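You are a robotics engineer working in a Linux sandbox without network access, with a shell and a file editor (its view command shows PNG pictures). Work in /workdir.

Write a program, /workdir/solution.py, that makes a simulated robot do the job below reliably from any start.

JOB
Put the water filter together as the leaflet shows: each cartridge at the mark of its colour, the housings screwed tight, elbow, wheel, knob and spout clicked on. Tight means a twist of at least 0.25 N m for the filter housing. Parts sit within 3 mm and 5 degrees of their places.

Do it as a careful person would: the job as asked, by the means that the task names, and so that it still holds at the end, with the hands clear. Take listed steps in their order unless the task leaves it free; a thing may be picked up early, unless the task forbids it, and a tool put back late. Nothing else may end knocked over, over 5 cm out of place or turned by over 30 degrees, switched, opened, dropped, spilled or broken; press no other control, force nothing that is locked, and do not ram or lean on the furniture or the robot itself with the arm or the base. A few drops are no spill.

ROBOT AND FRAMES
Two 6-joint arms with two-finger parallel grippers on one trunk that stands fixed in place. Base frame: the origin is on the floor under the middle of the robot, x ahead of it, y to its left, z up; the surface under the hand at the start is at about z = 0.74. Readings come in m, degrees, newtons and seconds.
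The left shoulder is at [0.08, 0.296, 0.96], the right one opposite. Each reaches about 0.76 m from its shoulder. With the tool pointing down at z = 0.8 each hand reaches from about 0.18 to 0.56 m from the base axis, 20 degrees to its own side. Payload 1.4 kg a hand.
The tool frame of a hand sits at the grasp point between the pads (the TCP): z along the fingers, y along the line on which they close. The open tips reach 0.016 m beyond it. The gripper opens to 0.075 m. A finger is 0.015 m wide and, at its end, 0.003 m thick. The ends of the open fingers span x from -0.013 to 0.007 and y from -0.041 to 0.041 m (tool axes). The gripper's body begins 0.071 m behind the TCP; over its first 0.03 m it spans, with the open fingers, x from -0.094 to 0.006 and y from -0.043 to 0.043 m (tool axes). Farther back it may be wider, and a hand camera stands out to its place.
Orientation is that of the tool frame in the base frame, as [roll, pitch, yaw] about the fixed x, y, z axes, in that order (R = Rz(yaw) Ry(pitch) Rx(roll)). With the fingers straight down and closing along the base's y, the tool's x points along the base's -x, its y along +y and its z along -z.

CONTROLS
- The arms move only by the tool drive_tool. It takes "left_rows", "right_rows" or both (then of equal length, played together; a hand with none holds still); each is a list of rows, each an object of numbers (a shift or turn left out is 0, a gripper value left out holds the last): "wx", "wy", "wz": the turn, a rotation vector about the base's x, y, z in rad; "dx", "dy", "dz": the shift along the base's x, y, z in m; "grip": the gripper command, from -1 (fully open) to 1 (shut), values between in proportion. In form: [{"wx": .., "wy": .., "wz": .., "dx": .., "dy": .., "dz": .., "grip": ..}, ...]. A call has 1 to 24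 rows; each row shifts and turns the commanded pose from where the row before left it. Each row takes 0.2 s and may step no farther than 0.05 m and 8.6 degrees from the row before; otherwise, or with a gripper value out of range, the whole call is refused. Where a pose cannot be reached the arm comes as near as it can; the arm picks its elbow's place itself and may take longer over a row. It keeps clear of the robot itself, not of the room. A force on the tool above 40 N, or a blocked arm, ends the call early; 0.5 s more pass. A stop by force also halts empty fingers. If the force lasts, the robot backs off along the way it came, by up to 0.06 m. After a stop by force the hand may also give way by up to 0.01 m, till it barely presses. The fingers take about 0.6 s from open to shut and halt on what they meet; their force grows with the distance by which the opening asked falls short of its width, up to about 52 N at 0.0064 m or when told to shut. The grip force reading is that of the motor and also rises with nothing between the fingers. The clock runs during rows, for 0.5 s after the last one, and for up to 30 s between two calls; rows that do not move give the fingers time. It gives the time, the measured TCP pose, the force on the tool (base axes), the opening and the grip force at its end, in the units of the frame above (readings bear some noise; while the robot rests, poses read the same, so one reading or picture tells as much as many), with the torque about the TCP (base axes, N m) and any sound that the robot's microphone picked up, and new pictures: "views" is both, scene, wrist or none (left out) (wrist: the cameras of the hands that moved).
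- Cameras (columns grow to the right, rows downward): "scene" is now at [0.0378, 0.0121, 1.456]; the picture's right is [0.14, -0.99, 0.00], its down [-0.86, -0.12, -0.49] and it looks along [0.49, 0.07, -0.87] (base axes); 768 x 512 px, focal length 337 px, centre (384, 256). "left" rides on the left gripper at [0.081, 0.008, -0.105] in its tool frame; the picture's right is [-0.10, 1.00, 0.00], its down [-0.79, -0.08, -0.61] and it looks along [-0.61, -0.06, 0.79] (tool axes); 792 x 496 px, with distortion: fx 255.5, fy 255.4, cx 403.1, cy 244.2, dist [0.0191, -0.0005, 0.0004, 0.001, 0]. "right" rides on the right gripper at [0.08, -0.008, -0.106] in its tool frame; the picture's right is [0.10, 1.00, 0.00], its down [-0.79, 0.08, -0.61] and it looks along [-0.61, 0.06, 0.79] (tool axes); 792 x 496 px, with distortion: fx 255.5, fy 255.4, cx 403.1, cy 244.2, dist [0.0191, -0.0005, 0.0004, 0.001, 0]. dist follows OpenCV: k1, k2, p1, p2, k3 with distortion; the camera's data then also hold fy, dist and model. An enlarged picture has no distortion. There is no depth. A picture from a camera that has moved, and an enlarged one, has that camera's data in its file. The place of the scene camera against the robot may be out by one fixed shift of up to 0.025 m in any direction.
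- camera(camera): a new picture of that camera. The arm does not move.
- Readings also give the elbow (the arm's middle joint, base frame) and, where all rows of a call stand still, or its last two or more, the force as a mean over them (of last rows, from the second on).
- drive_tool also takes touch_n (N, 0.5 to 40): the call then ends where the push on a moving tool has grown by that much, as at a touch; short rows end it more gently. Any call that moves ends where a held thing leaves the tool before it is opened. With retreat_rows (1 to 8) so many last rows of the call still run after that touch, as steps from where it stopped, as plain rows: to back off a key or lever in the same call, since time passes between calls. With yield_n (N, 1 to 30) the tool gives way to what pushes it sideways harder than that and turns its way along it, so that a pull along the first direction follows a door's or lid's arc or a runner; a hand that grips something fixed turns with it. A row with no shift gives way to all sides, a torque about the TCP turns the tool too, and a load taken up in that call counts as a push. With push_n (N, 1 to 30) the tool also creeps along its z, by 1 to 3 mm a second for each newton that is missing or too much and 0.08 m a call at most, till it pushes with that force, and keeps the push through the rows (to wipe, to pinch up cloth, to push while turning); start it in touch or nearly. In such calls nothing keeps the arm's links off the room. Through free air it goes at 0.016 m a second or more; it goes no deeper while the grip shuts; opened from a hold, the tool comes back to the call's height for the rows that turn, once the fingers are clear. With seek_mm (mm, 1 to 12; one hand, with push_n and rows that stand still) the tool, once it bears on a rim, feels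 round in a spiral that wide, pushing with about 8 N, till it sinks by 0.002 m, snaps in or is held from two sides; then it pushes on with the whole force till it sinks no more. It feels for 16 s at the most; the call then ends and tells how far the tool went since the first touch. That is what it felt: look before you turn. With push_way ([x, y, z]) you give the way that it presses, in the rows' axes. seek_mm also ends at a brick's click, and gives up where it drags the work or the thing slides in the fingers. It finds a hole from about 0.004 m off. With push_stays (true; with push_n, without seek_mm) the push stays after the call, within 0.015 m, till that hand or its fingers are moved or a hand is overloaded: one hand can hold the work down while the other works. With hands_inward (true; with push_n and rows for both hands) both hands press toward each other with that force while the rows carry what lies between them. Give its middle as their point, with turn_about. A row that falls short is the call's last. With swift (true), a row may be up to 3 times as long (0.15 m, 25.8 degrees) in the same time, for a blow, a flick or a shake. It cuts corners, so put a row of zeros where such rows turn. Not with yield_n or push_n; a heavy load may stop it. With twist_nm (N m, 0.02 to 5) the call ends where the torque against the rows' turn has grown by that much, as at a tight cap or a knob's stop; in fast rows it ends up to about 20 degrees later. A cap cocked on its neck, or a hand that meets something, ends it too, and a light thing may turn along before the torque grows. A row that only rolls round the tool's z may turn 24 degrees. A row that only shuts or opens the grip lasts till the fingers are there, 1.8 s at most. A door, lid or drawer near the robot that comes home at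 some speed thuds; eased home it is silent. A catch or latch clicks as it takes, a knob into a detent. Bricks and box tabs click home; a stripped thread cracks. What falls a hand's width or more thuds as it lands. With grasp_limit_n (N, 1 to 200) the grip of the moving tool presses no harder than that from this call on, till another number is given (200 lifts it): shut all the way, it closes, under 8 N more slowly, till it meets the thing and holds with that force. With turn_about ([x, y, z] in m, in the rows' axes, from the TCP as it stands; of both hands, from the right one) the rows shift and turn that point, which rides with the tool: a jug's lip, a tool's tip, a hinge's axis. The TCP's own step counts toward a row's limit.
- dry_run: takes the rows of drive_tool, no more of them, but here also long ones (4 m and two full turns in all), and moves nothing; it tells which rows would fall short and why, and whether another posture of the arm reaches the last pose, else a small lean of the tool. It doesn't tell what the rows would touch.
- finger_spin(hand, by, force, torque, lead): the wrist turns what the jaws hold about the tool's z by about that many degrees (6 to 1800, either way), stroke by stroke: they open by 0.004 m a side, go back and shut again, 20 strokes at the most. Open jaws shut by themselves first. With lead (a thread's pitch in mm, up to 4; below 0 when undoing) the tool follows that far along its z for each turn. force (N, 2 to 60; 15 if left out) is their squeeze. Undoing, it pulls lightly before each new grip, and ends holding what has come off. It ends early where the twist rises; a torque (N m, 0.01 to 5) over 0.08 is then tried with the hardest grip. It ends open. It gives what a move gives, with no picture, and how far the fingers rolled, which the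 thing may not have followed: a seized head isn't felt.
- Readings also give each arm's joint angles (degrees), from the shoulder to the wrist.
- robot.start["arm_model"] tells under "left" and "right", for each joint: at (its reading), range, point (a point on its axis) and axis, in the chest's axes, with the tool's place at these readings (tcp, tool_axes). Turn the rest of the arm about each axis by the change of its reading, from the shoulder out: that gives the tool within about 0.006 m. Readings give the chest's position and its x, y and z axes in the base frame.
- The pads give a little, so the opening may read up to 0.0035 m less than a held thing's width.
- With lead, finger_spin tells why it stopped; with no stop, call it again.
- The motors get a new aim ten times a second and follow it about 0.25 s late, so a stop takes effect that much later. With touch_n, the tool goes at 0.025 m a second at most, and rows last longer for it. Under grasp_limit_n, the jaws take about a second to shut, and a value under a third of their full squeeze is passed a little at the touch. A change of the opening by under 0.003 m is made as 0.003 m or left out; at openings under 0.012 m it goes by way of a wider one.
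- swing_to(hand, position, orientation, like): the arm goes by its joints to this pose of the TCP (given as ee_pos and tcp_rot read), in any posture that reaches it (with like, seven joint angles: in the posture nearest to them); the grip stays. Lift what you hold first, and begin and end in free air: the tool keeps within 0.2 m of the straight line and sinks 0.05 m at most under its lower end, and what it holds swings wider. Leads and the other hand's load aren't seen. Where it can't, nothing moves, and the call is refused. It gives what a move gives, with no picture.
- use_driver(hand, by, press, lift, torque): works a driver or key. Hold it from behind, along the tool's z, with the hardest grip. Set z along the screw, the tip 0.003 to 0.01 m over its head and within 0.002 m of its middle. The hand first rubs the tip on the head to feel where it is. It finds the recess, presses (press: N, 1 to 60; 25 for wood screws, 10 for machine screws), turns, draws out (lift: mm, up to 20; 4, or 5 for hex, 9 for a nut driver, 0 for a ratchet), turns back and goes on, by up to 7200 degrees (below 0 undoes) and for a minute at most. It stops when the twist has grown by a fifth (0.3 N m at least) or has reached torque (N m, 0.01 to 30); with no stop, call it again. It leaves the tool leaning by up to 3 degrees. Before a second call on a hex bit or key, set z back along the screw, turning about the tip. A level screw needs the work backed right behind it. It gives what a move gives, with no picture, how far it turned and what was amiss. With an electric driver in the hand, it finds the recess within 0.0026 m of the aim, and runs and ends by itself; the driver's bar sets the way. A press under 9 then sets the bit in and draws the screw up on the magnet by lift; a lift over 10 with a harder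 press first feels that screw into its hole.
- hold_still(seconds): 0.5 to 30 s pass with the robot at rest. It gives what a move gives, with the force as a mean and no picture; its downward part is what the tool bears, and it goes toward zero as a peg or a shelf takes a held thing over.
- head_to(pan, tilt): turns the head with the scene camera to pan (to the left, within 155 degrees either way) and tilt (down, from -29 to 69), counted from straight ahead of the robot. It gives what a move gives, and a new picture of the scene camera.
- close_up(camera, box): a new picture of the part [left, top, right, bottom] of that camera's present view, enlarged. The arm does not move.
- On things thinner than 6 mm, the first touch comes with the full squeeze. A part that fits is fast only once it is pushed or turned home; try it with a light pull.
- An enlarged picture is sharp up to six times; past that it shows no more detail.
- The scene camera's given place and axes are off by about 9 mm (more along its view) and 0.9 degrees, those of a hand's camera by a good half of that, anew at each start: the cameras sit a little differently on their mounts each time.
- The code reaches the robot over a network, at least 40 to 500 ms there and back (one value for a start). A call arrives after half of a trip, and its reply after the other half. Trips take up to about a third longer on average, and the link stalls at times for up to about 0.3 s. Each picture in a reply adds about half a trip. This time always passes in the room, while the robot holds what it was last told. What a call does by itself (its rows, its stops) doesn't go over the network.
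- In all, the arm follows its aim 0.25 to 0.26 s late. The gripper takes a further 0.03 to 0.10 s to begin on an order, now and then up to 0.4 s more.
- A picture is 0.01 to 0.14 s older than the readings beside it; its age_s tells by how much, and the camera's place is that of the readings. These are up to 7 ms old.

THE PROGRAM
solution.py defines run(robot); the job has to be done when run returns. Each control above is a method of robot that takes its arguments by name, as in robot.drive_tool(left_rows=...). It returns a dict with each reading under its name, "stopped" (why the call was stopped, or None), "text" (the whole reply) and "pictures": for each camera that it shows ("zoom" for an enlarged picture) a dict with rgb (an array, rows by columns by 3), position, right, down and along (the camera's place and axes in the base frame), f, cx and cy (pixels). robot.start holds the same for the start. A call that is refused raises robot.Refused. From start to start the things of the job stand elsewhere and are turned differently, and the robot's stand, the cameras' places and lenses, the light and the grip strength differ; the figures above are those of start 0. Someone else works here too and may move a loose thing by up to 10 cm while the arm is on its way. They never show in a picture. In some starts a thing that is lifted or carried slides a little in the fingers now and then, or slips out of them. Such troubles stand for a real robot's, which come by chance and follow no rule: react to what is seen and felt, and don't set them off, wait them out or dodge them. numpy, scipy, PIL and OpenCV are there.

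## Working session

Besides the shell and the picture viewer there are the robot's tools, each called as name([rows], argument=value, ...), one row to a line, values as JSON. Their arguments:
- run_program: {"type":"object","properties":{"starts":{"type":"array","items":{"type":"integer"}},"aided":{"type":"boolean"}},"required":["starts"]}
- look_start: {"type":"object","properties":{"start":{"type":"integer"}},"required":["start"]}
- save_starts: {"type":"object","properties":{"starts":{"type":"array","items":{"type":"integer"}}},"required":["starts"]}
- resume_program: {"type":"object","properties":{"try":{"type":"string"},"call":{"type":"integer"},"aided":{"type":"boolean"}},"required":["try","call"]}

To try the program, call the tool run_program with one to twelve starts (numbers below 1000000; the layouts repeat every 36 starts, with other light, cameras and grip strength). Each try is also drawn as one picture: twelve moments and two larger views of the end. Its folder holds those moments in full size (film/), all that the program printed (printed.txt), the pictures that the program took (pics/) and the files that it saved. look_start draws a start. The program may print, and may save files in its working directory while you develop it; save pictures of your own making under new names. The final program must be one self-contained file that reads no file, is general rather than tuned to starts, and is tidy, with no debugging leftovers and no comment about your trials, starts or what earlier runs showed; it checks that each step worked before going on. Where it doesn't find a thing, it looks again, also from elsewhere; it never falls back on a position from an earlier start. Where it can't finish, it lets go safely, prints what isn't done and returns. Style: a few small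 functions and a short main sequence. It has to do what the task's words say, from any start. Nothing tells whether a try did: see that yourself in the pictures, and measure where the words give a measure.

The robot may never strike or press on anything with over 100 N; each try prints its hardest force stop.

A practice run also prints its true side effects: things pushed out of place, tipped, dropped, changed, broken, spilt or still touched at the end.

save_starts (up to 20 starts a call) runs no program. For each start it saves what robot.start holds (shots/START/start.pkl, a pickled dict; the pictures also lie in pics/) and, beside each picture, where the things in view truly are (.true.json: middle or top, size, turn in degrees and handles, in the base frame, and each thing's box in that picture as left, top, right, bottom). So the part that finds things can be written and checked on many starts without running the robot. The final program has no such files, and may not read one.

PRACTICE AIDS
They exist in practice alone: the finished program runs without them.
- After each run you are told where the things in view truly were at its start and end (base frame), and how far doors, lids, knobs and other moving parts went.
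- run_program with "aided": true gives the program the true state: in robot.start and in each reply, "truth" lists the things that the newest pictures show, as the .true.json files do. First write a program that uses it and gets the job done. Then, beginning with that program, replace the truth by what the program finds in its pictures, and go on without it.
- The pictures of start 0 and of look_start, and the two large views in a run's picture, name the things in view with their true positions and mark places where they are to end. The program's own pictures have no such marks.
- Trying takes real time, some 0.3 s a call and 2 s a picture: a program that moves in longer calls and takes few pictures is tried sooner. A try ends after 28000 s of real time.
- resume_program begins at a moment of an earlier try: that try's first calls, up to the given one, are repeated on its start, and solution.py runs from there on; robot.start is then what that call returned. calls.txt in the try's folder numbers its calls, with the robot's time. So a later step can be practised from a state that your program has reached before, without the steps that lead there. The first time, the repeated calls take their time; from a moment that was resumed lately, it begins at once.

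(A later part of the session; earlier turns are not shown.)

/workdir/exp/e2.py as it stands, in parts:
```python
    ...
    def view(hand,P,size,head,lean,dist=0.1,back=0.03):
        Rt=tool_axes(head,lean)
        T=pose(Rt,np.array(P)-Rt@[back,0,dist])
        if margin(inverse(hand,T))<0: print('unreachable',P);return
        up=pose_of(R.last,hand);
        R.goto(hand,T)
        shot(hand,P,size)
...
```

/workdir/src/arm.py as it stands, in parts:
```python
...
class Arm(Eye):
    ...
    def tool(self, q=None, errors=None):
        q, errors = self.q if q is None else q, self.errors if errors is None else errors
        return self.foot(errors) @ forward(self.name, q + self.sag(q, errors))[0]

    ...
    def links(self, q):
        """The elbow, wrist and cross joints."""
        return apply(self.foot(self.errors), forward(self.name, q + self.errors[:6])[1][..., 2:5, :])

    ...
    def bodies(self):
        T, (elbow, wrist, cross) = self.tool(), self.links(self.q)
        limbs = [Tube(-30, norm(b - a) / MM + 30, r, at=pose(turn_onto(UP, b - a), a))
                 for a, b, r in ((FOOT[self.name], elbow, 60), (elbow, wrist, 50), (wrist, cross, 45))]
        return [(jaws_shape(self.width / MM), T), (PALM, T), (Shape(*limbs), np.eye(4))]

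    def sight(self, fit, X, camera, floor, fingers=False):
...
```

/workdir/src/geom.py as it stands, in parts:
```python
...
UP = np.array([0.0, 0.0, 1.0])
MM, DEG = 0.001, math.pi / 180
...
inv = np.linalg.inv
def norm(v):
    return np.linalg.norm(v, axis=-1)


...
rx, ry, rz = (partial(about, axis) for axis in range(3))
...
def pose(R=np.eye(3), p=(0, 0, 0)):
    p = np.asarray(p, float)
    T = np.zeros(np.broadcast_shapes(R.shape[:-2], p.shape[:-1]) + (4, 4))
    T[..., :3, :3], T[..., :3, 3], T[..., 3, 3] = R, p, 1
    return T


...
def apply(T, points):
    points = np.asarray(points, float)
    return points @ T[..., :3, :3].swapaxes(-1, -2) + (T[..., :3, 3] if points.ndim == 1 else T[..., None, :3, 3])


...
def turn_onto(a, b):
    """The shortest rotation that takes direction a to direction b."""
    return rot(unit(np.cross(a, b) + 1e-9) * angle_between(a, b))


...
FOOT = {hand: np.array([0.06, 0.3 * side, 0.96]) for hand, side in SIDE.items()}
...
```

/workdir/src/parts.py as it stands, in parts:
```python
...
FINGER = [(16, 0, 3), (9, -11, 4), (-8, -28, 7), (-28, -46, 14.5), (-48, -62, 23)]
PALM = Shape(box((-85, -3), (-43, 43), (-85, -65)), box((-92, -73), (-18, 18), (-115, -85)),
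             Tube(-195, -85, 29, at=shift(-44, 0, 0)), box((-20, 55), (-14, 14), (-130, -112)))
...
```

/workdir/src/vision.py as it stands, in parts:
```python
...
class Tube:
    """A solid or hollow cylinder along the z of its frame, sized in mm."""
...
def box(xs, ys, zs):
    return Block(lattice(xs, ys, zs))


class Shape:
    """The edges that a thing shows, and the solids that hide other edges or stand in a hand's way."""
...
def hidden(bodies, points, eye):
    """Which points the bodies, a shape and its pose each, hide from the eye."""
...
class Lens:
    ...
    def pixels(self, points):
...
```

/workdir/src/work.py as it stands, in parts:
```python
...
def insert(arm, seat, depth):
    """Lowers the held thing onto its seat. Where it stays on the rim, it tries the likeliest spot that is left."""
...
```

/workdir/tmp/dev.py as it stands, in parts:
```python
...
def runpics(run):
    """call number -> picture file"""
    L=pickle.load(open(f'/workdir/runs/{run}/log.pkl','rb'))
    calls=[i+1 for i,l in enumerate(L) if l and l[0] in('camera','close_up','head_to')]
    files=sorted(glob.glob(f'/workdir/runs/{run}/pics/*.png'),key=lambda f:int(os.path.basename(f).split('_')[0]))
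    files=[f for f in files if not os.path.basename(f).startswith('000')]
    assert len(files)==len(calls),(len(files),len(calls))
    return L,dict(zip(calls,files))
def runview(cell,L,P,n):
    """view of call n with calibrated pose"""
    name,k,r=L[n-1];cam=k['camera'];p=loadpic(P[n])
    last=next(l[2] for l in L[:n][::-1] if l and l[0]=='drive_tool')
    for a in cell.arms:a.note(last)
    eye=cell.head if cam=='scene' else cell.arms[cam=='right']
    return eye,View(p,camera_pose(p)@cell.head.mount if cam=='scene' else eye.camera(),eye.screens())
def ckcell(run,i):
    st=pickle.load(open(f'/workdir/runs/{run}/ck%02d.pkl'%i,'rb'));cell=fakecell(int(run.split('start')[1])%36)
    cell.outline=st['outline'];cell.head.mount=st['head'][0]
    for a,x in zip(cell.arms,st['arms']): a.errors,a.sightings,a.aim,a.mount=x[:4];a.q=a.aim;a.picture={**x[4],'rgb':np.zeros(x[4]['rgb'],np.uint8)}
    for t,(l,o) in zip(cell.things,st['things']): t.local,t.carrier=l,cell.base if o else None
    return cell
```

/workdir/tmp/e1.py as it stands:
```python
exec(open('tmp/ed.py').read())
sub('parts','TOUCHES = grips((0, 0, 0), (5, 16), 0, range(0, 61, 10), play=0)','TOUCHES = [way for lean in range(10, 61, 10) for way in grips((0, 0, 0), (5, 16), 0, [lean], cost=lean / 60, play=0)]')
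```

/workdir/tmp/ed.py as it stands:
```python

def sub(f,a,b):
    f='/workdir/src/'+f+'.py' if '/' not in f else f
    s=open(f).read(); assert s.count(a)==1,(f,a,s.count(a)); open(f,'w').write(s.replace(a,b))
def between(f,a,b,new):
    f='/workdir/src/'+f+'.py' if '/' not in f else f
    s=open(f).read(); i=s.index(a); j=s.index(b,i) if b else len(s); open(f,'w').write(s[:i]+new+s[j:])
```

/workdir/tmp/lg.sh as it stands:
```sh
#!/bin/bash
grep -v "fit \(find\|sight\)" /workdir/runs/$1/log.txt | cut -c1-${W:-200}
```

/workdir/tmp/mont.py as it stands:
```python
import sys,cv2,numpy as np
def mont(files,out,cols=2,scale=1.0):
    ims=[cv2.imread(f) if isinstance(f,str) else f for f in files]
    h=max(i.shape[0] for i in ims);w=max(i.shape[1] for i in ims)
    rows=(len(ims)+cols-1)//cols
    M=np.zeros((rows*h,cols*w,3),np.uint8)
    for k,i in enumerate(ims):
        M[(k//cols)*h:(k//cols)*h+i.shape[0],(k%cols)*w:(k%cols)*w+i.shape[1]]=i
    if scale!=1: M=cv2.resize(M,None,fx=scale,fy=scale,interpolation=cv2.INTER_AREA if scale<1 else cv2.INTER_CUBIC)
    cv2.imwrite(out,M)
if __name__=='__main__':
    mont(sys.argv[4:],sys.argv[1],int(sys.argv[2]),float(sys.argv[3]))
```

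```bash
cd /workdir && python - <<'E'
import pickle,sys
sys.path.insert(0,'tmp')
L=pickle.load(open('runs/036_start329/log.pkl','rb'))
for i in (727,728,729,730,744,745):
    n,k,r=L[i]
    print(i+1,n,r.get('right_joint angles'),r.get('right_ee_pos'),r.get('right_tcp_rot'))
E
python tmp/mont.py tmp/m.png 3 0.6 runs/036_start343/f0431_look_at_base_base.jpg runs/036_start343/f0432_look_at_base_base.jpg runs/036_start343/f0438_whole_scene.jpg runs/036_start343/f0443_strayed_base.jpg runs/036_start343/f0460_find_base.jpg runs/036_start343/f0436_look_at_base_base.jpg;  W=220 tmp/lg.sh 036_start343 | awk -F'[][ ]' '$2>=380 && $2<=425' | cut -c1-200 | grep -v strayed;  W=220 tmp/lg.sh 036_start343 | awk -F'[][ ]' '$2>=455 && $2<=500' | cut -c1-200 | grep -i "base\|SETB"
```

```text
728 drive_tool [-28.4, 14.1, 0.0, 130.6, 15.8, 66.7, -44.3] [0.3636, -0.4213, 0.8151] [177.8, 29.9, -160.7]
729 drive_tool [0.1, 54.3, 0.0, 49.5, 58.0, 38.2, 83.3] [0.5859, -0.1408, 0.9771] [145.9, -44.9, 120.2]
730 drive_tool [6.3, 73.2, 0.0, 18.9, 69.9, 31.5, 110.8] [0.6121, -0.0745, 0.9722] [179.9, -60.2, 85.7]
731 close_up None None None
745 drive_tool [6.5, 74.0, 0.0, 17.8, 69.7, 31.0, 111.1] [0.6128, -0.0724, 0.9723] [179.6, -60.7, 86.1]
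746 close_up None None None
[380 490s]    down 34 [ 0.55  0.1  40.89] [-1.6  1.6  0.8]
[381 491s]    down 31 [-0.5  -0.78 37.32] [-0.2  1.2  0.5]
[382 492s]    down 28 [-0.01 -0.29 34.94] [ 0.3 -1.3  0.1]
[383 493s]    down 25 [-0.26 -0.13 31.28] [ 0.6 -0.5 -0.6]
[384 494s]    down 22 [-0.64 -0.53 28.51] [-1.6  2.2  0.9]
[385 495s]    down 19 [-0.04  0.71 25.43] [-0.4 -0.4 -0.1]
[386 496s]    down 16 [ 0.27  0.11 22.95] [-0.1 -0.7  0. ]
[387 496s]    down 13 [ 0.59  0.2  19.58] [ 0.7 -0.2  1.7]
[388 497s]    down 10 [ 1.45  0.19 19.09] [-0.9  0.5  0.7]
[389 498s]    down 7 [ 0.28 -0.03 13.24] [ 0.2 -0.2 -0.6]
[390 499s]    down 4 [ 1.1  -0.09 10.66] [ 2.1 -1.2 -1. ]
[391 500s]    down 1 [ 0.92 -0.29  7.59] [ 0.4 -0.9  0.2]
[392 501s]    down -2 [0.36 0.51 4.43] [-0.4  0.5  0.2]
[393 502s]    down -5 [0.57 0.56 1.55] [0.7 0.  0.3]
[394 503s]    down -8 [ 0.99 -0.25 -0.73] [0.3 0.4 0.8]
[395 504s]    down -11 [ 0.8  -0.74 -1.03] [-1.4  1.6  3.8]
[396 506s] press 7.0 off [-1.89 -1.08 -2.71] tilt [-0.21  0.25 -0.01] F [ 3.2 -1.5  1.2] M [-0.2  -0.23  0.01] w 36.9
[397 507s] press 8.5 off [-2.28 -1.46 -3.3 ] tilt [-0.3   0.3   0.09] F [ 3.5 -2.5  3.7] M [-0.17 -0.2  -0.03] w 36.9
[398 508s] press 10.0 off [-2.12 -2.04 -3.7 ] tilt [-0.36  0.39 -0.02] F [ 3.4 -2.1  4.5] M [-0.12 -0.1   0.02] w 36.9
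[399 509s] press 11.5 off [-2.85 -1.73 -4.18] tilt [-0.22  0.43  0.05] F [ 2.2 -2.6  6.4] M [-0.15 -0.05  0.01] w 36.9
[401 512s] relaxed off [-0.53  0.32  1.07] tilt [ 0.62 -0.1  -0.15] F [-0.6  0.1 -1.5] M [-0.07 -0.09 -0.04] w 36.9
[404 516s]   fit look_at_base base share 0.98 n 242 at [510.29 -64.35 740.01] step [0.31 0.56 0.  ] [-0.    0.    0.01] sd [0.21 0.13 0.1 ]
[405 516s]   fit look_at_base base share 0.80 n 99 at [510.12 -63.75 740.51] step [0.03 0.66 0.35] [-0.1   0.25 -0.03] sd [0.51 0.45 0.42]
[406 516s]   fit look white cartridge share 0.93 n 181 at [504.12  36.53 775.03] step [-0.27  0.39 -0.32] [ 0.03 -0.31  0.  ] sd [0.52 0.38 0.17]
[406 516s] measured off [-0.41 -0.25 -0.32] tilt [ 0.31  0.01 -0.  ] F [ 1.4 -0.7 -0.8] M [ 0.01 -0.01  0.03] w 43.8
[406 516s] checkpoint 6 call 406
[406 516s] === STEP 6 housing
[416 516s] take housing right h5 l30 [ 0.  0. 76.]
[421 537s]   fit look housing share 0.82 n 212 at [ 467.89 -352.42  769.43] step [ 0.07 -0.08  0.83] [ 0.01 -0.13  0.07] sd [0.44 0.12 0.3 ]
[423 540s]   fit look housing share 0.78 n 208 at [ 468.4  -352.83  769.1 ] step [ 0.49 -0.14 -0.31] [-0.    0.02 -0.26] sd [0.42 0.11 0.21]
[425 544s] gripped housing 54.3 err [ 0.67 -0.05 -0.06]
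[455 566s]   fit strayed base share 0.14 n 100 at [516.13 -66.08 740.32] step [3.64 0.44 0.32] [-0.22 -0.09  9.86] sd [1.96 1.53 0.97]
[455 566s] gone ['base'] ['base'] []
[492 616s]   fit look_at_base base share 0.12 n 98 at [528.24 -58.26 740.01] step [8.11 3.22 0.  ] [-0.   -0.    5.09] sd [3.1  0.87 0.1 ]
[493 616s]   fit look_at_base base share 0.49 n 82 at [511.46 -64.09 740.73] step [ 0.06 -1.62  0.59] [-0.08 -0.03  0.05] sd [0.16 0.33 1.02]
[493 616s] SETBACK Setback('the base is not where it was') ['persist', 'mount', 'screw', 'stand', 'fetch', 'look_at_base']
```

View /workdir/tmp/m.png

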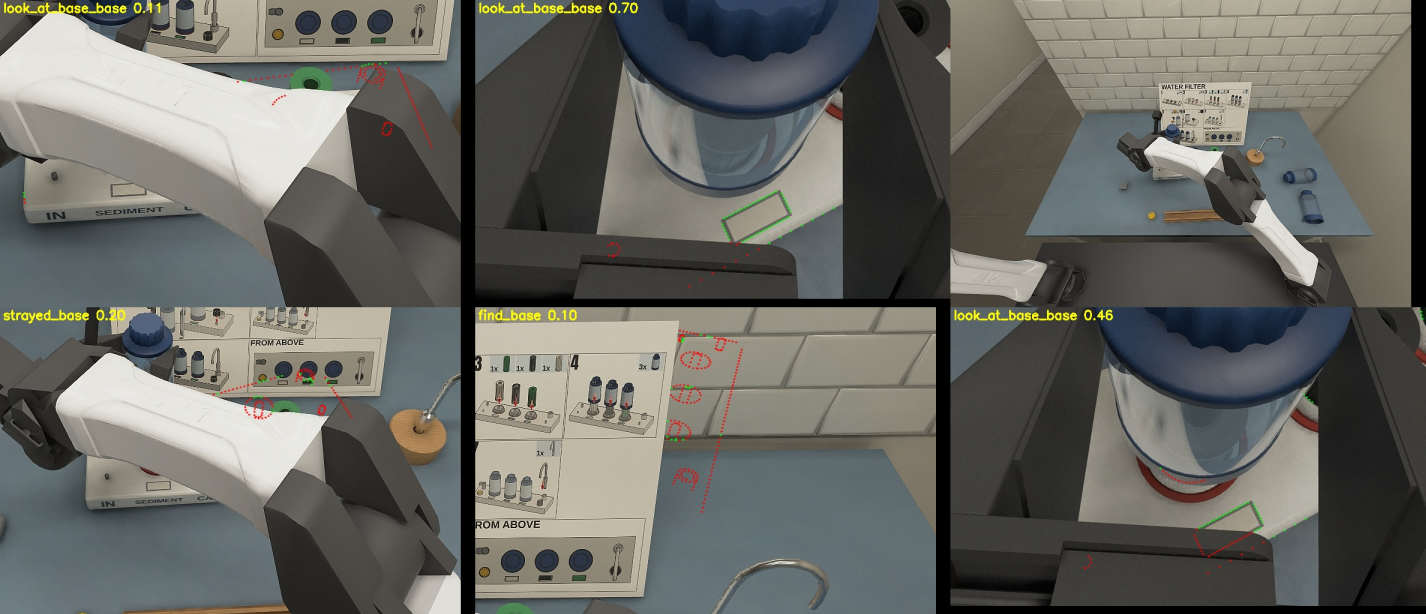

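```bash
cd /workdir && cat tmp/dev.py | head -90; ls runs/036_start343/pics | head -5; ls runs/036_start343/pics | wc -l
```

```text
import json,pickle,glob,sys,time,os
for f in ('geom','vision','parts','arm','survey','plan','work','job'):
    if os.path.exists(f'/workdir/src/{f}.py'): exec(compile(open(f'/workdir/src/{f}.py').read(),f,'exec'))
sys.path.insert(0,'/workdir/tmp')
from mont import mont
np.set_printoptions(precision=2,suppress=True,linewidth=200)
def loadpic(f):
    p=json.load(open(f.replace('.png','.json')));p['rgb']=cv2.imread(f)[:,:,::-1].copy();return p
def loadview(f):
    p=loadpic(f);return View(p,camera_pose(p))
def draw(view,shape,X,im=None,k=1):
    t=Trace(view,shape,X,X[:3,3],gap=5)
    if im is None:
        im=view.rgb[:,:,::-1].copy()
        if k!=1: im=cv2.resize(im,None,fx=k,fy=k,interpolation=cv2.INTER_CUBIC)
    o,c=t.match(2)
    for uv,oo,cc in zip(t.uv,o,c):
        cv2.circle(im,tuple((((uv+0.5)*k-0.5)*8).round().astype(int)),8,(0,255,0) if abs(oo)<1.3 and cc>.3 else (0,0,255),-1,cv2.LINE_AA,3)
    return im
from scipy.spatial import cKDTree
def bundle(maker,D,keys,views,Xs,iters=8,spread=doubt(8,2.5),reaches=None,guess=None,sig=2.0):
    D=dict(D);Xs=list(Xs);guess=guess or list(Xs)
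    for it in range(iters):
        reach=(reaches or [12,10,8,6,4,3,2,2,2,2,2,2])[it]
        S=maker(D);Ss=[maker({**D,k:D[k]+0.01}) for k in keys]
        H=np.eye(len(keys))/sig**2;g=np.zeros(len(keys));keep=[];res=[]
        for i,v in enumerate(views):
            piv=Xs[i][:3,3]
            t=Trace(v,S,Xs[i],piv);o,c=t.match(reach)
            Jd=np.zeros((len(o),len(keys)))
            for j,s in enumerate(Ss):
                t2=Trace(v,s,Xs[i],piv)
                d,ix=cKDTree(np.c_[t2.points,t2.normal*1e-3]).query(np.c_[t.points,t.normal*1e-3])
                Jd[:,j]=np.where(d<1e-4,((t2.uv[ix]-t.uv)*t.normal).sum(1)/0.01,0)
            w=c/(1+(o/(0.5*reach))**2)**2
            P=np.linalg.inv(spread@spread.T)
            A=t.J.T@(t.J*w[:,None])+P;Bm=t.J.T@(Jd*w[:,None]);b=t.J.T@(w*o)-P@step_between(guess[i],Xs[i],piv)
            Ai=np.linalg.inv(A)
            H+=Jd.T@(Jd*w[:,None])-Bm.T@Ai@Bm;g+=Jd.T@(w*o)-Bm.T@Ai@b
            keep.append((Ai,Bm,b,piv));res.append(np.mean((abs(o)<1)&(c>.3)))
        dd=np.linalg.solve(H,g)
        for j,k in enumerate(keys):D[k]+=dd[j]
        for i,(Ai,Bm,b,piv) in enumerate(keep): Xs[i]=nudged(Xs[i],Ai@(b-Bm@dd),piv)
    sd=np.sqrt(np.diag(np.linalg.inv(H)))
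    print('share',np.array(res));print(', '.join('%s=%.2f(%.2f)'%(k,D[k],s) for k,s in zip(keys,sd)))
    return D,Xs
class Fake:
    def __init__(s,n): s.start=pickle.load(open(f'/workdir/shots/{n}/start.pkl','rb'))
def fakecell(n,run=None):
    cell=Cell(Fake(n))
    if run:
        th,ar=pickle.load(open(f'/workdir/runs/{run}/cell.pkl','rb'))[:2]
        for t,(_,X) in zip(cell.things,th): t.local=X
    for arm in cell.arms:
        arm.q=arm.aim=arm.joints(pose(tool_axes(1.4*SIDE[arm.name]),(0.12,0.58*SIDE[arm.name],1.0)))
    return cell

def truthcell(n):
    cell=fakecell(n);th={}
    for c in ('scene','left','right'):
        for t in json.load(open(f'/workdir/shots/{n}/pics/000_{c}.true.json'))['things']: th[(t['name'],tuple(t['centre']))]=t
    names={'filter base':[cell.base],'sealing ring':list(cell.rings),'sediment cartridge':cell.cartridges[:1],'carbon cartridge':cell.cartridges[1:2],'mineral cartridge':cell.cartridges[2:],
      'filter housing':list(cell.housings),'inlet elbow':[cell.elbow],'month wheel':[cell.wheel],'flow knob':[cell.knob],'swan neck spout':[cell.spout],'seal rest':[cell.rest],'spout block':[cell.block],'water filter leaflet':[cell.leaflet]}
    for (name,c),t in th.items():
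        x=names[name].pop(0);k=x.kind;yaw=t['yaw']*DEG;c=np.array(c)
        if k is SPOUT:
            d=rz(yaw-math.pi/2)[:,0];x.local=pose(rz(yaw-math.pi/2),(c-0.0415*d)*[1,1,0]+UP*TABLE)@shift(-1.3,0,4)@pose(ry(4*DEG));continue
        if k is LEAFLET: x.local=pose(rz(yaw),c*[1,1,0]+UP*TABLE)@shift(0,-96,0);continue
        if t['tilt']>45 and k is ELBOW:
            lie=k.lies[1];assert lie[2,1]<-.9;R=rz(yaw+math.pi)
        elif t['tilt']>45:
            lie=k.lies[1];R=rz(yaw-bearing(lie[:3,2]))
        else: lie=k.lies[0];R=rz(yaw)
        x.local=pose(R,c*[1,1,0]+UP*(TABLE+(0.014 if k is RING else 0)))@lie
    if cell.block.local is None and cell.spout.local is not None: cell.block.local=pose(p=cell.spout.X[:3,3]*[1,1,0]+UP*TABLE)
    if cell.leaflet.local is None: cell.leaflet.local=pose(rz(-math.pi/2),cell.base.X[:3,3]+[0.17,0,0])
    cell.outline=ConvexHull([(0.21,0.74),(0.21,-0.57),(0.93,0.74),(0.93,-0.57)]).equations
    return cell

def loadcell(run,name='cell.pkl'):
    cell=fakecell(int(run.split('start')[1])%36);th,ar,cell.outline=pickle.load(open(f'/workdir/runs/{run}/{name}','rb'))
    for t,(_,X) in zip(cell.things,th): t.local=X
    for a,x in zip(cell.arms,ar): a.errors,a.q,a.width,a.mount=x;a.aim=a.q
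    return cell
def desc(T):
    h = np.cross(T[:3, 1], UP)
    return 'h%.0f l%.0f' % (bearing(h) / DEG, math.atan2(T[:3, 2] @ unit(h), -T[2, 2]) / DEG)
import re
def runpics(run):
    """call number -> picture file"""
000_left.json
000_left.png
000_right.json
000_right.png
000_scene.json
990
```

```bash
cd /workdir && sed -n 90,140p tmp/dev.py; cat tmp/pics.py
```

```text
    """call number -> picture file"""
    L=pickle.load(open(f'/workdir/runs/{run}/log.pkl','rb'))
    calls=[i+1 for i,l in enumerate(L) if l and l[0] in('camera','close_up','head_to')]
    files=sorted(glob.glob(f'/workdir/runs/{run}/pics/*.png'),key=lambda f:int(os.path.basename(f).split('_')[0]))
    files=[f for f in files if not os.path.basename(f).startswith('000')]
    assert len(files)==len(calls),(len(files),len(calls))
    return L,dict(zip(calls,files))
def runview(cell,L,P,n):
    """view of call n with calibrated pose"""
    name,k,r=L[n-1];cam=k['camera'];p=loadpic(P[n])
    last=next(l[2] for l in L[:n][::-1] if l and l[0]=='drive_tool')
    for a in cell.arms:a.note(last)
    eye=cell.head if cam=='scene' else cell.arms[cam=='right']
    return eye,View(p,camera_pose(p)@cell.head.mount if cam=='scene' else eye.camera(),eye.screens())
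def ckcell(run,i):
    st=pickle.load(open(f'/workdir/runs/{run}/ck%02d.pkl'%i,'rb'));cell=fakecell(int(run.split('start')[1])%36)
    cell.outline=st['outline'];cell.head.mount=st['head'][0]
    for a,x in zip(cell.arms,st['arms']): a.errors,a.sightings,a.aim,a.mount=x[:4];a.q=a.aim;a.picture={**x[4],'rgb':np.zeros(x[4]['rgb'],np.uint8)}
    for t,(l,o) in zip(cell.things,st['things']): t.local,t.carrier=l,cell.base if o else None
    return cell
import sys
sys.path.insert(0,'/workdir/tmp')
from dev import *
run=sys.argv[1];L,P=runpics(run)
cols=int(sys.argv[2]);sc=float(sys.argv[3])
fs=[P[int(n)] for n in sys.argv[4:] if int(n) in P]
print([n for n in sys.argv[4:] if int(n) in P])
mont(fs,'/workdir/tmp/m.png',cols,sc)
```

```bash
cd /workdir && cat > tmp/t100.py <<'E'
import sys
sys.path.insert(0,'/workdir/tmp')
from dev import *
def outline(view,im):
    for shape,X in view.screens:
        for s in shape.solids:
            p=apply(X,s.corners)
            if ((p-view.eye)@view.T[:3,2]).min()<0.005: 
                continue
            cv2.polylines(im,[cv2.convexHull(view.pixels(p).clip(-5000,5000).round().astype(np.int32))],True,(0,255,255),1)
    return im
def masked(view):
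    im=view.rgb[:,:,::-1].copy();h,w=im.shape[:2]
    uv=np.stack(np.meshgrid(np.arange(2,w,5),np.arange(2,h,5)),-1).reshape(-1,2)
    d=np.c_[(uv-view.centre)/view.f,np.ones(len(uv))]@view.T[:3,:3].T
    m=hidden(view.screens,view.eye+d*1.0,view.eye)
    for u,v in uv[m]: im[v-1:v+1,u-1:u+1]=(0,255,255)
    return im
if __name__=='__main__':
    fs=[]
    for a in sys.argv[1:]:
        run,ck,calls=a.split(':');cell=ckcell(run,int(ck));L,P=runpics(run)
        for n in calls.split(','):
            eye,v=runview(cell,L,P,int(n));f='/workdir/tmp/o%d.png'%len(fs);cv2.imwrite(f,masked(v));fs.append(f)
    mont(fs,'/workdir/tmp/m.png',2,1.0)
E
python tmp/t100.py 036_start343:6:431,432,437,438
```

```text
(no output)
```

View /workdir/tmp/m.png

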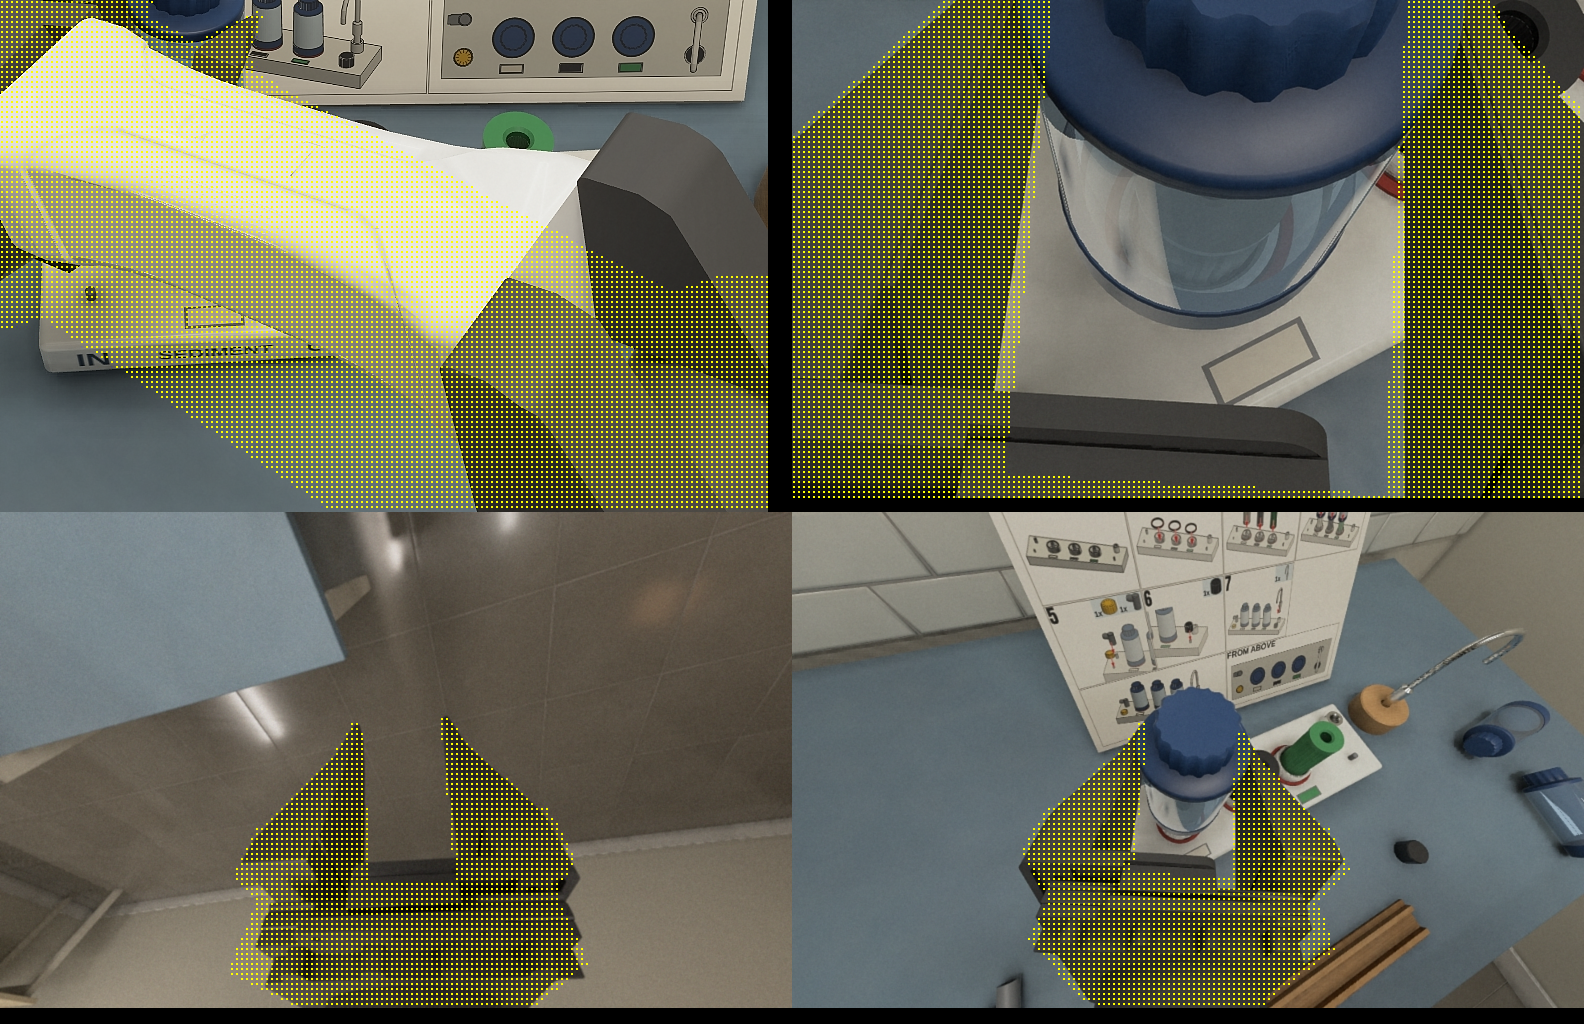

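```bash
cd /workdir && cp -r src src_bak8 && python - <<'E'
exec(open('tmp/ed.py').read())
sub('arm','''        T, (elbow, wrist, cross) = self.tool(), self.links(self.q)
        limbs = [Tube(-30, norm(b - a) / MM + 30, r, at=pose(turn_onto(UP, b - a), a))
                 for a, b, r in ((FOOT[self.name], elbow, 60), (elbow, wrist, 50), (wrist, cross, 45))]
''','''        T, (elbow, wrist, cross) = self.tool(), self.links(self.q)
        crank = elbow + 0.06 * (rz(self.q[0]) @ ry(self.q[1] + self.q[2] - math.pi / 2))[:, 2]
        limbs = [Tube(-35, norm(b - a) / MM + 35, r, at=pose(turn_onto(UP, b - a), a))
                 for a, b, r in ((FOOT[self.name], elbow, 60), (elbow, crank, 56), (crank, wrist, 47), (wrist, cross, 45))]
''')
sub('parts','PALM = Shape(box((-85, -3), (-43, 43), (-85, -65)), ','PALM = Shape(box((-85, -3), (-43, 43), (-85, -65)), box((-94, 6), (-30, 30), (-65, -51)), ')
E
python tmp/t100.py 036_start343:6:431,432,437,438,439
```

```text
(no output)
```

View /workdir/tmp/m.png

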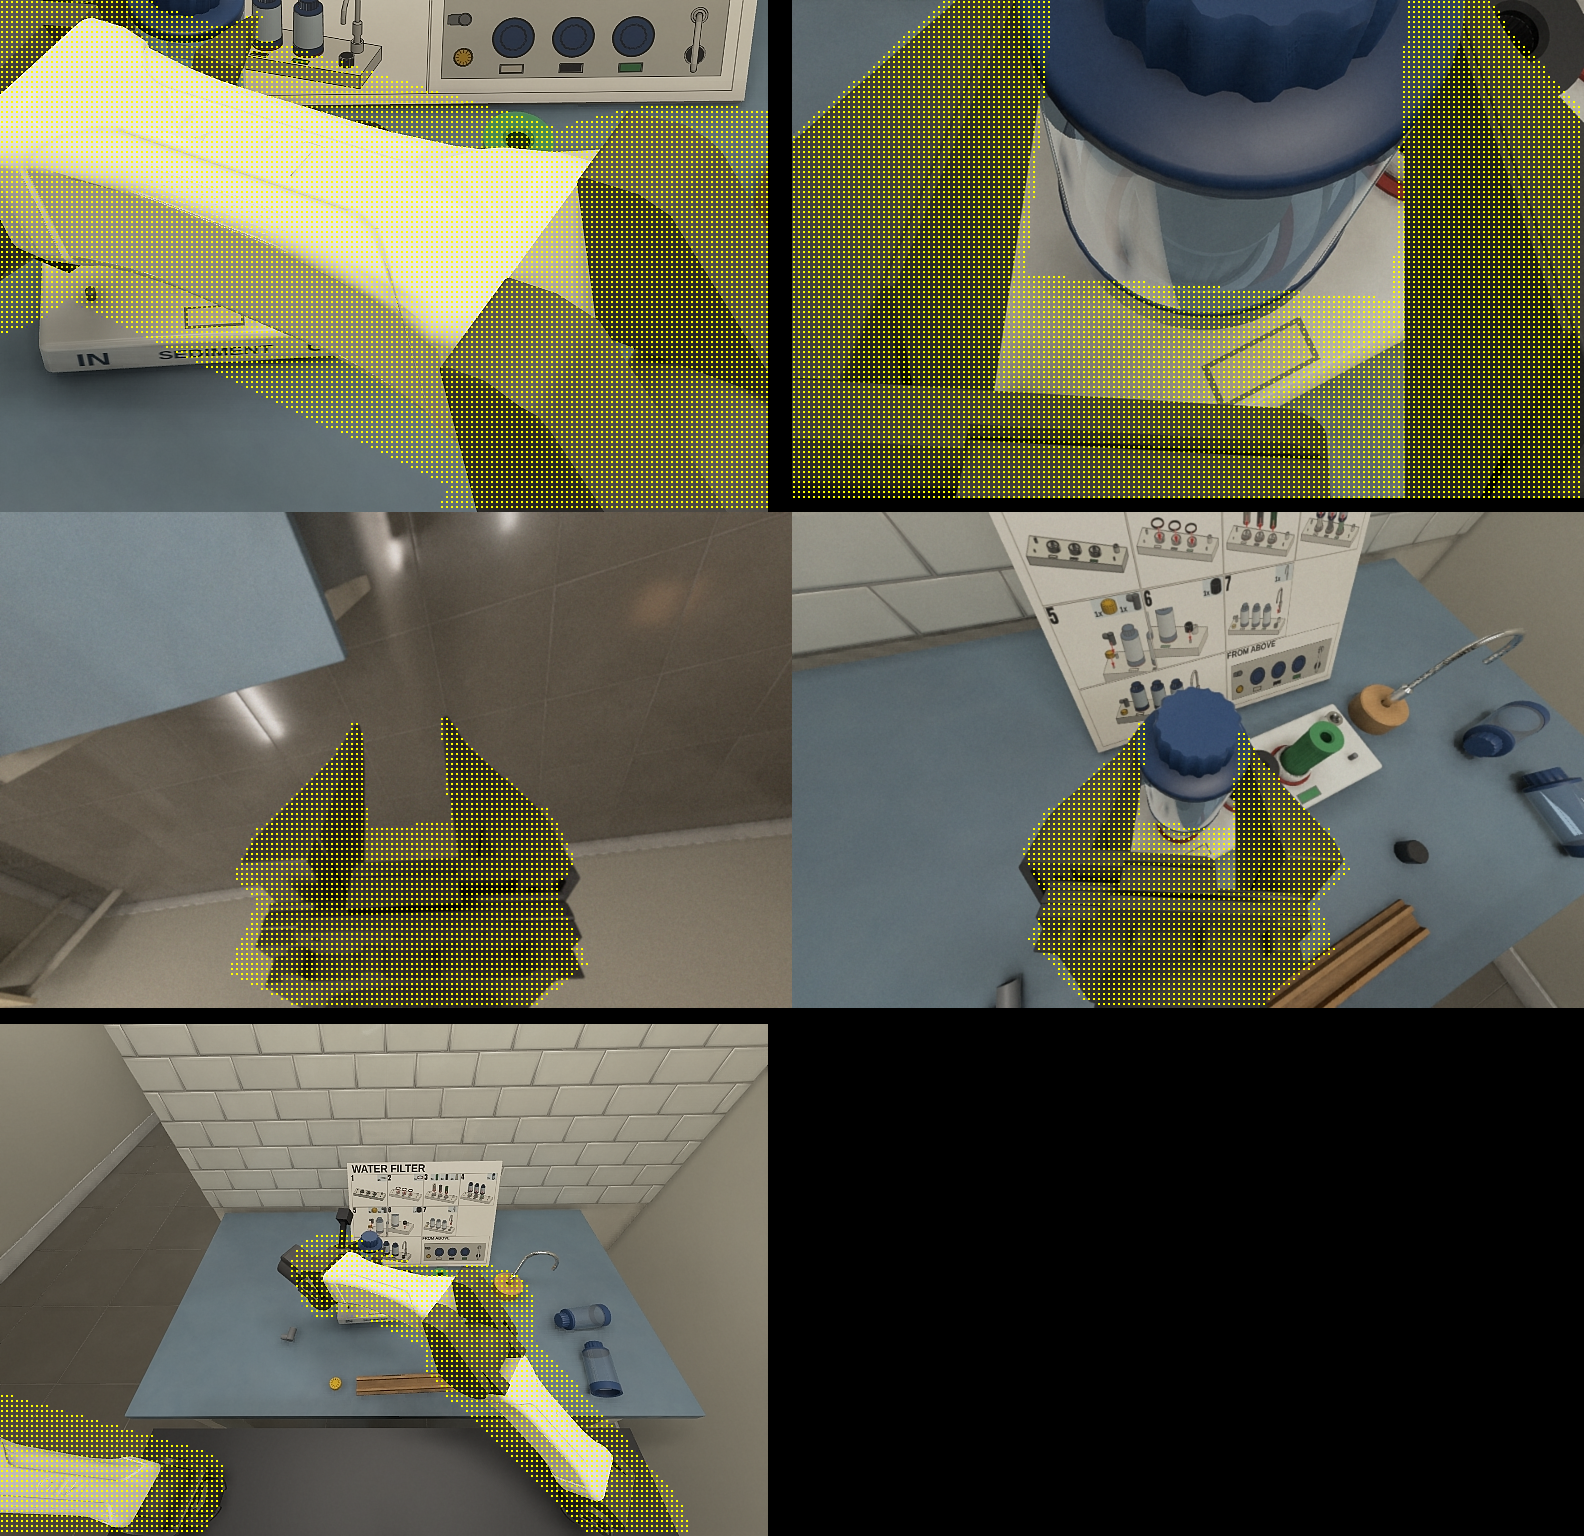

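```bash
cd /workdir && cat > tmp/t101.py <<'E'
import sys
sys.path.insert(0,'/workdir/tmp')
from dev import *
run='036_start343';cell=ckcell(run,6);L,P=runpics(run)
for n,pts in((432,[(220,394),(350,399),(480,408),(535,440)]),(437,[(370,348),(450,346)]),(438,[(345,341),(410,344)])):
    eye,v=runview(cell,L,P,n);C=inv(eye.tool())@v.T
    for uv in pts:
        d=C[:3,:3]@np.r_[(np.array(uv)-v.centre)/v.f,1];t=(0.006-C[0,3])/d[0];print(n,(C[:3,3]+t*d)/MM,eye.width)
E
python tmp/t101.py
```

```text
432 [  6.   -18.22 -63.04] 0.054
432 [  6.    -7.59 -62.82] 0.054
432 [  6.     3.23 -62.96] 0.054
432 [  6.     7.7  -65.52] 0.054
437 [  6.    -7.87 -62.62] 0.0438
437 [  6.    14.78 -63.23] 0.0438
438 [  6.   -17.48 -63.46] 0.054
438 [  6.     3.53 -63.21] 0.054
```

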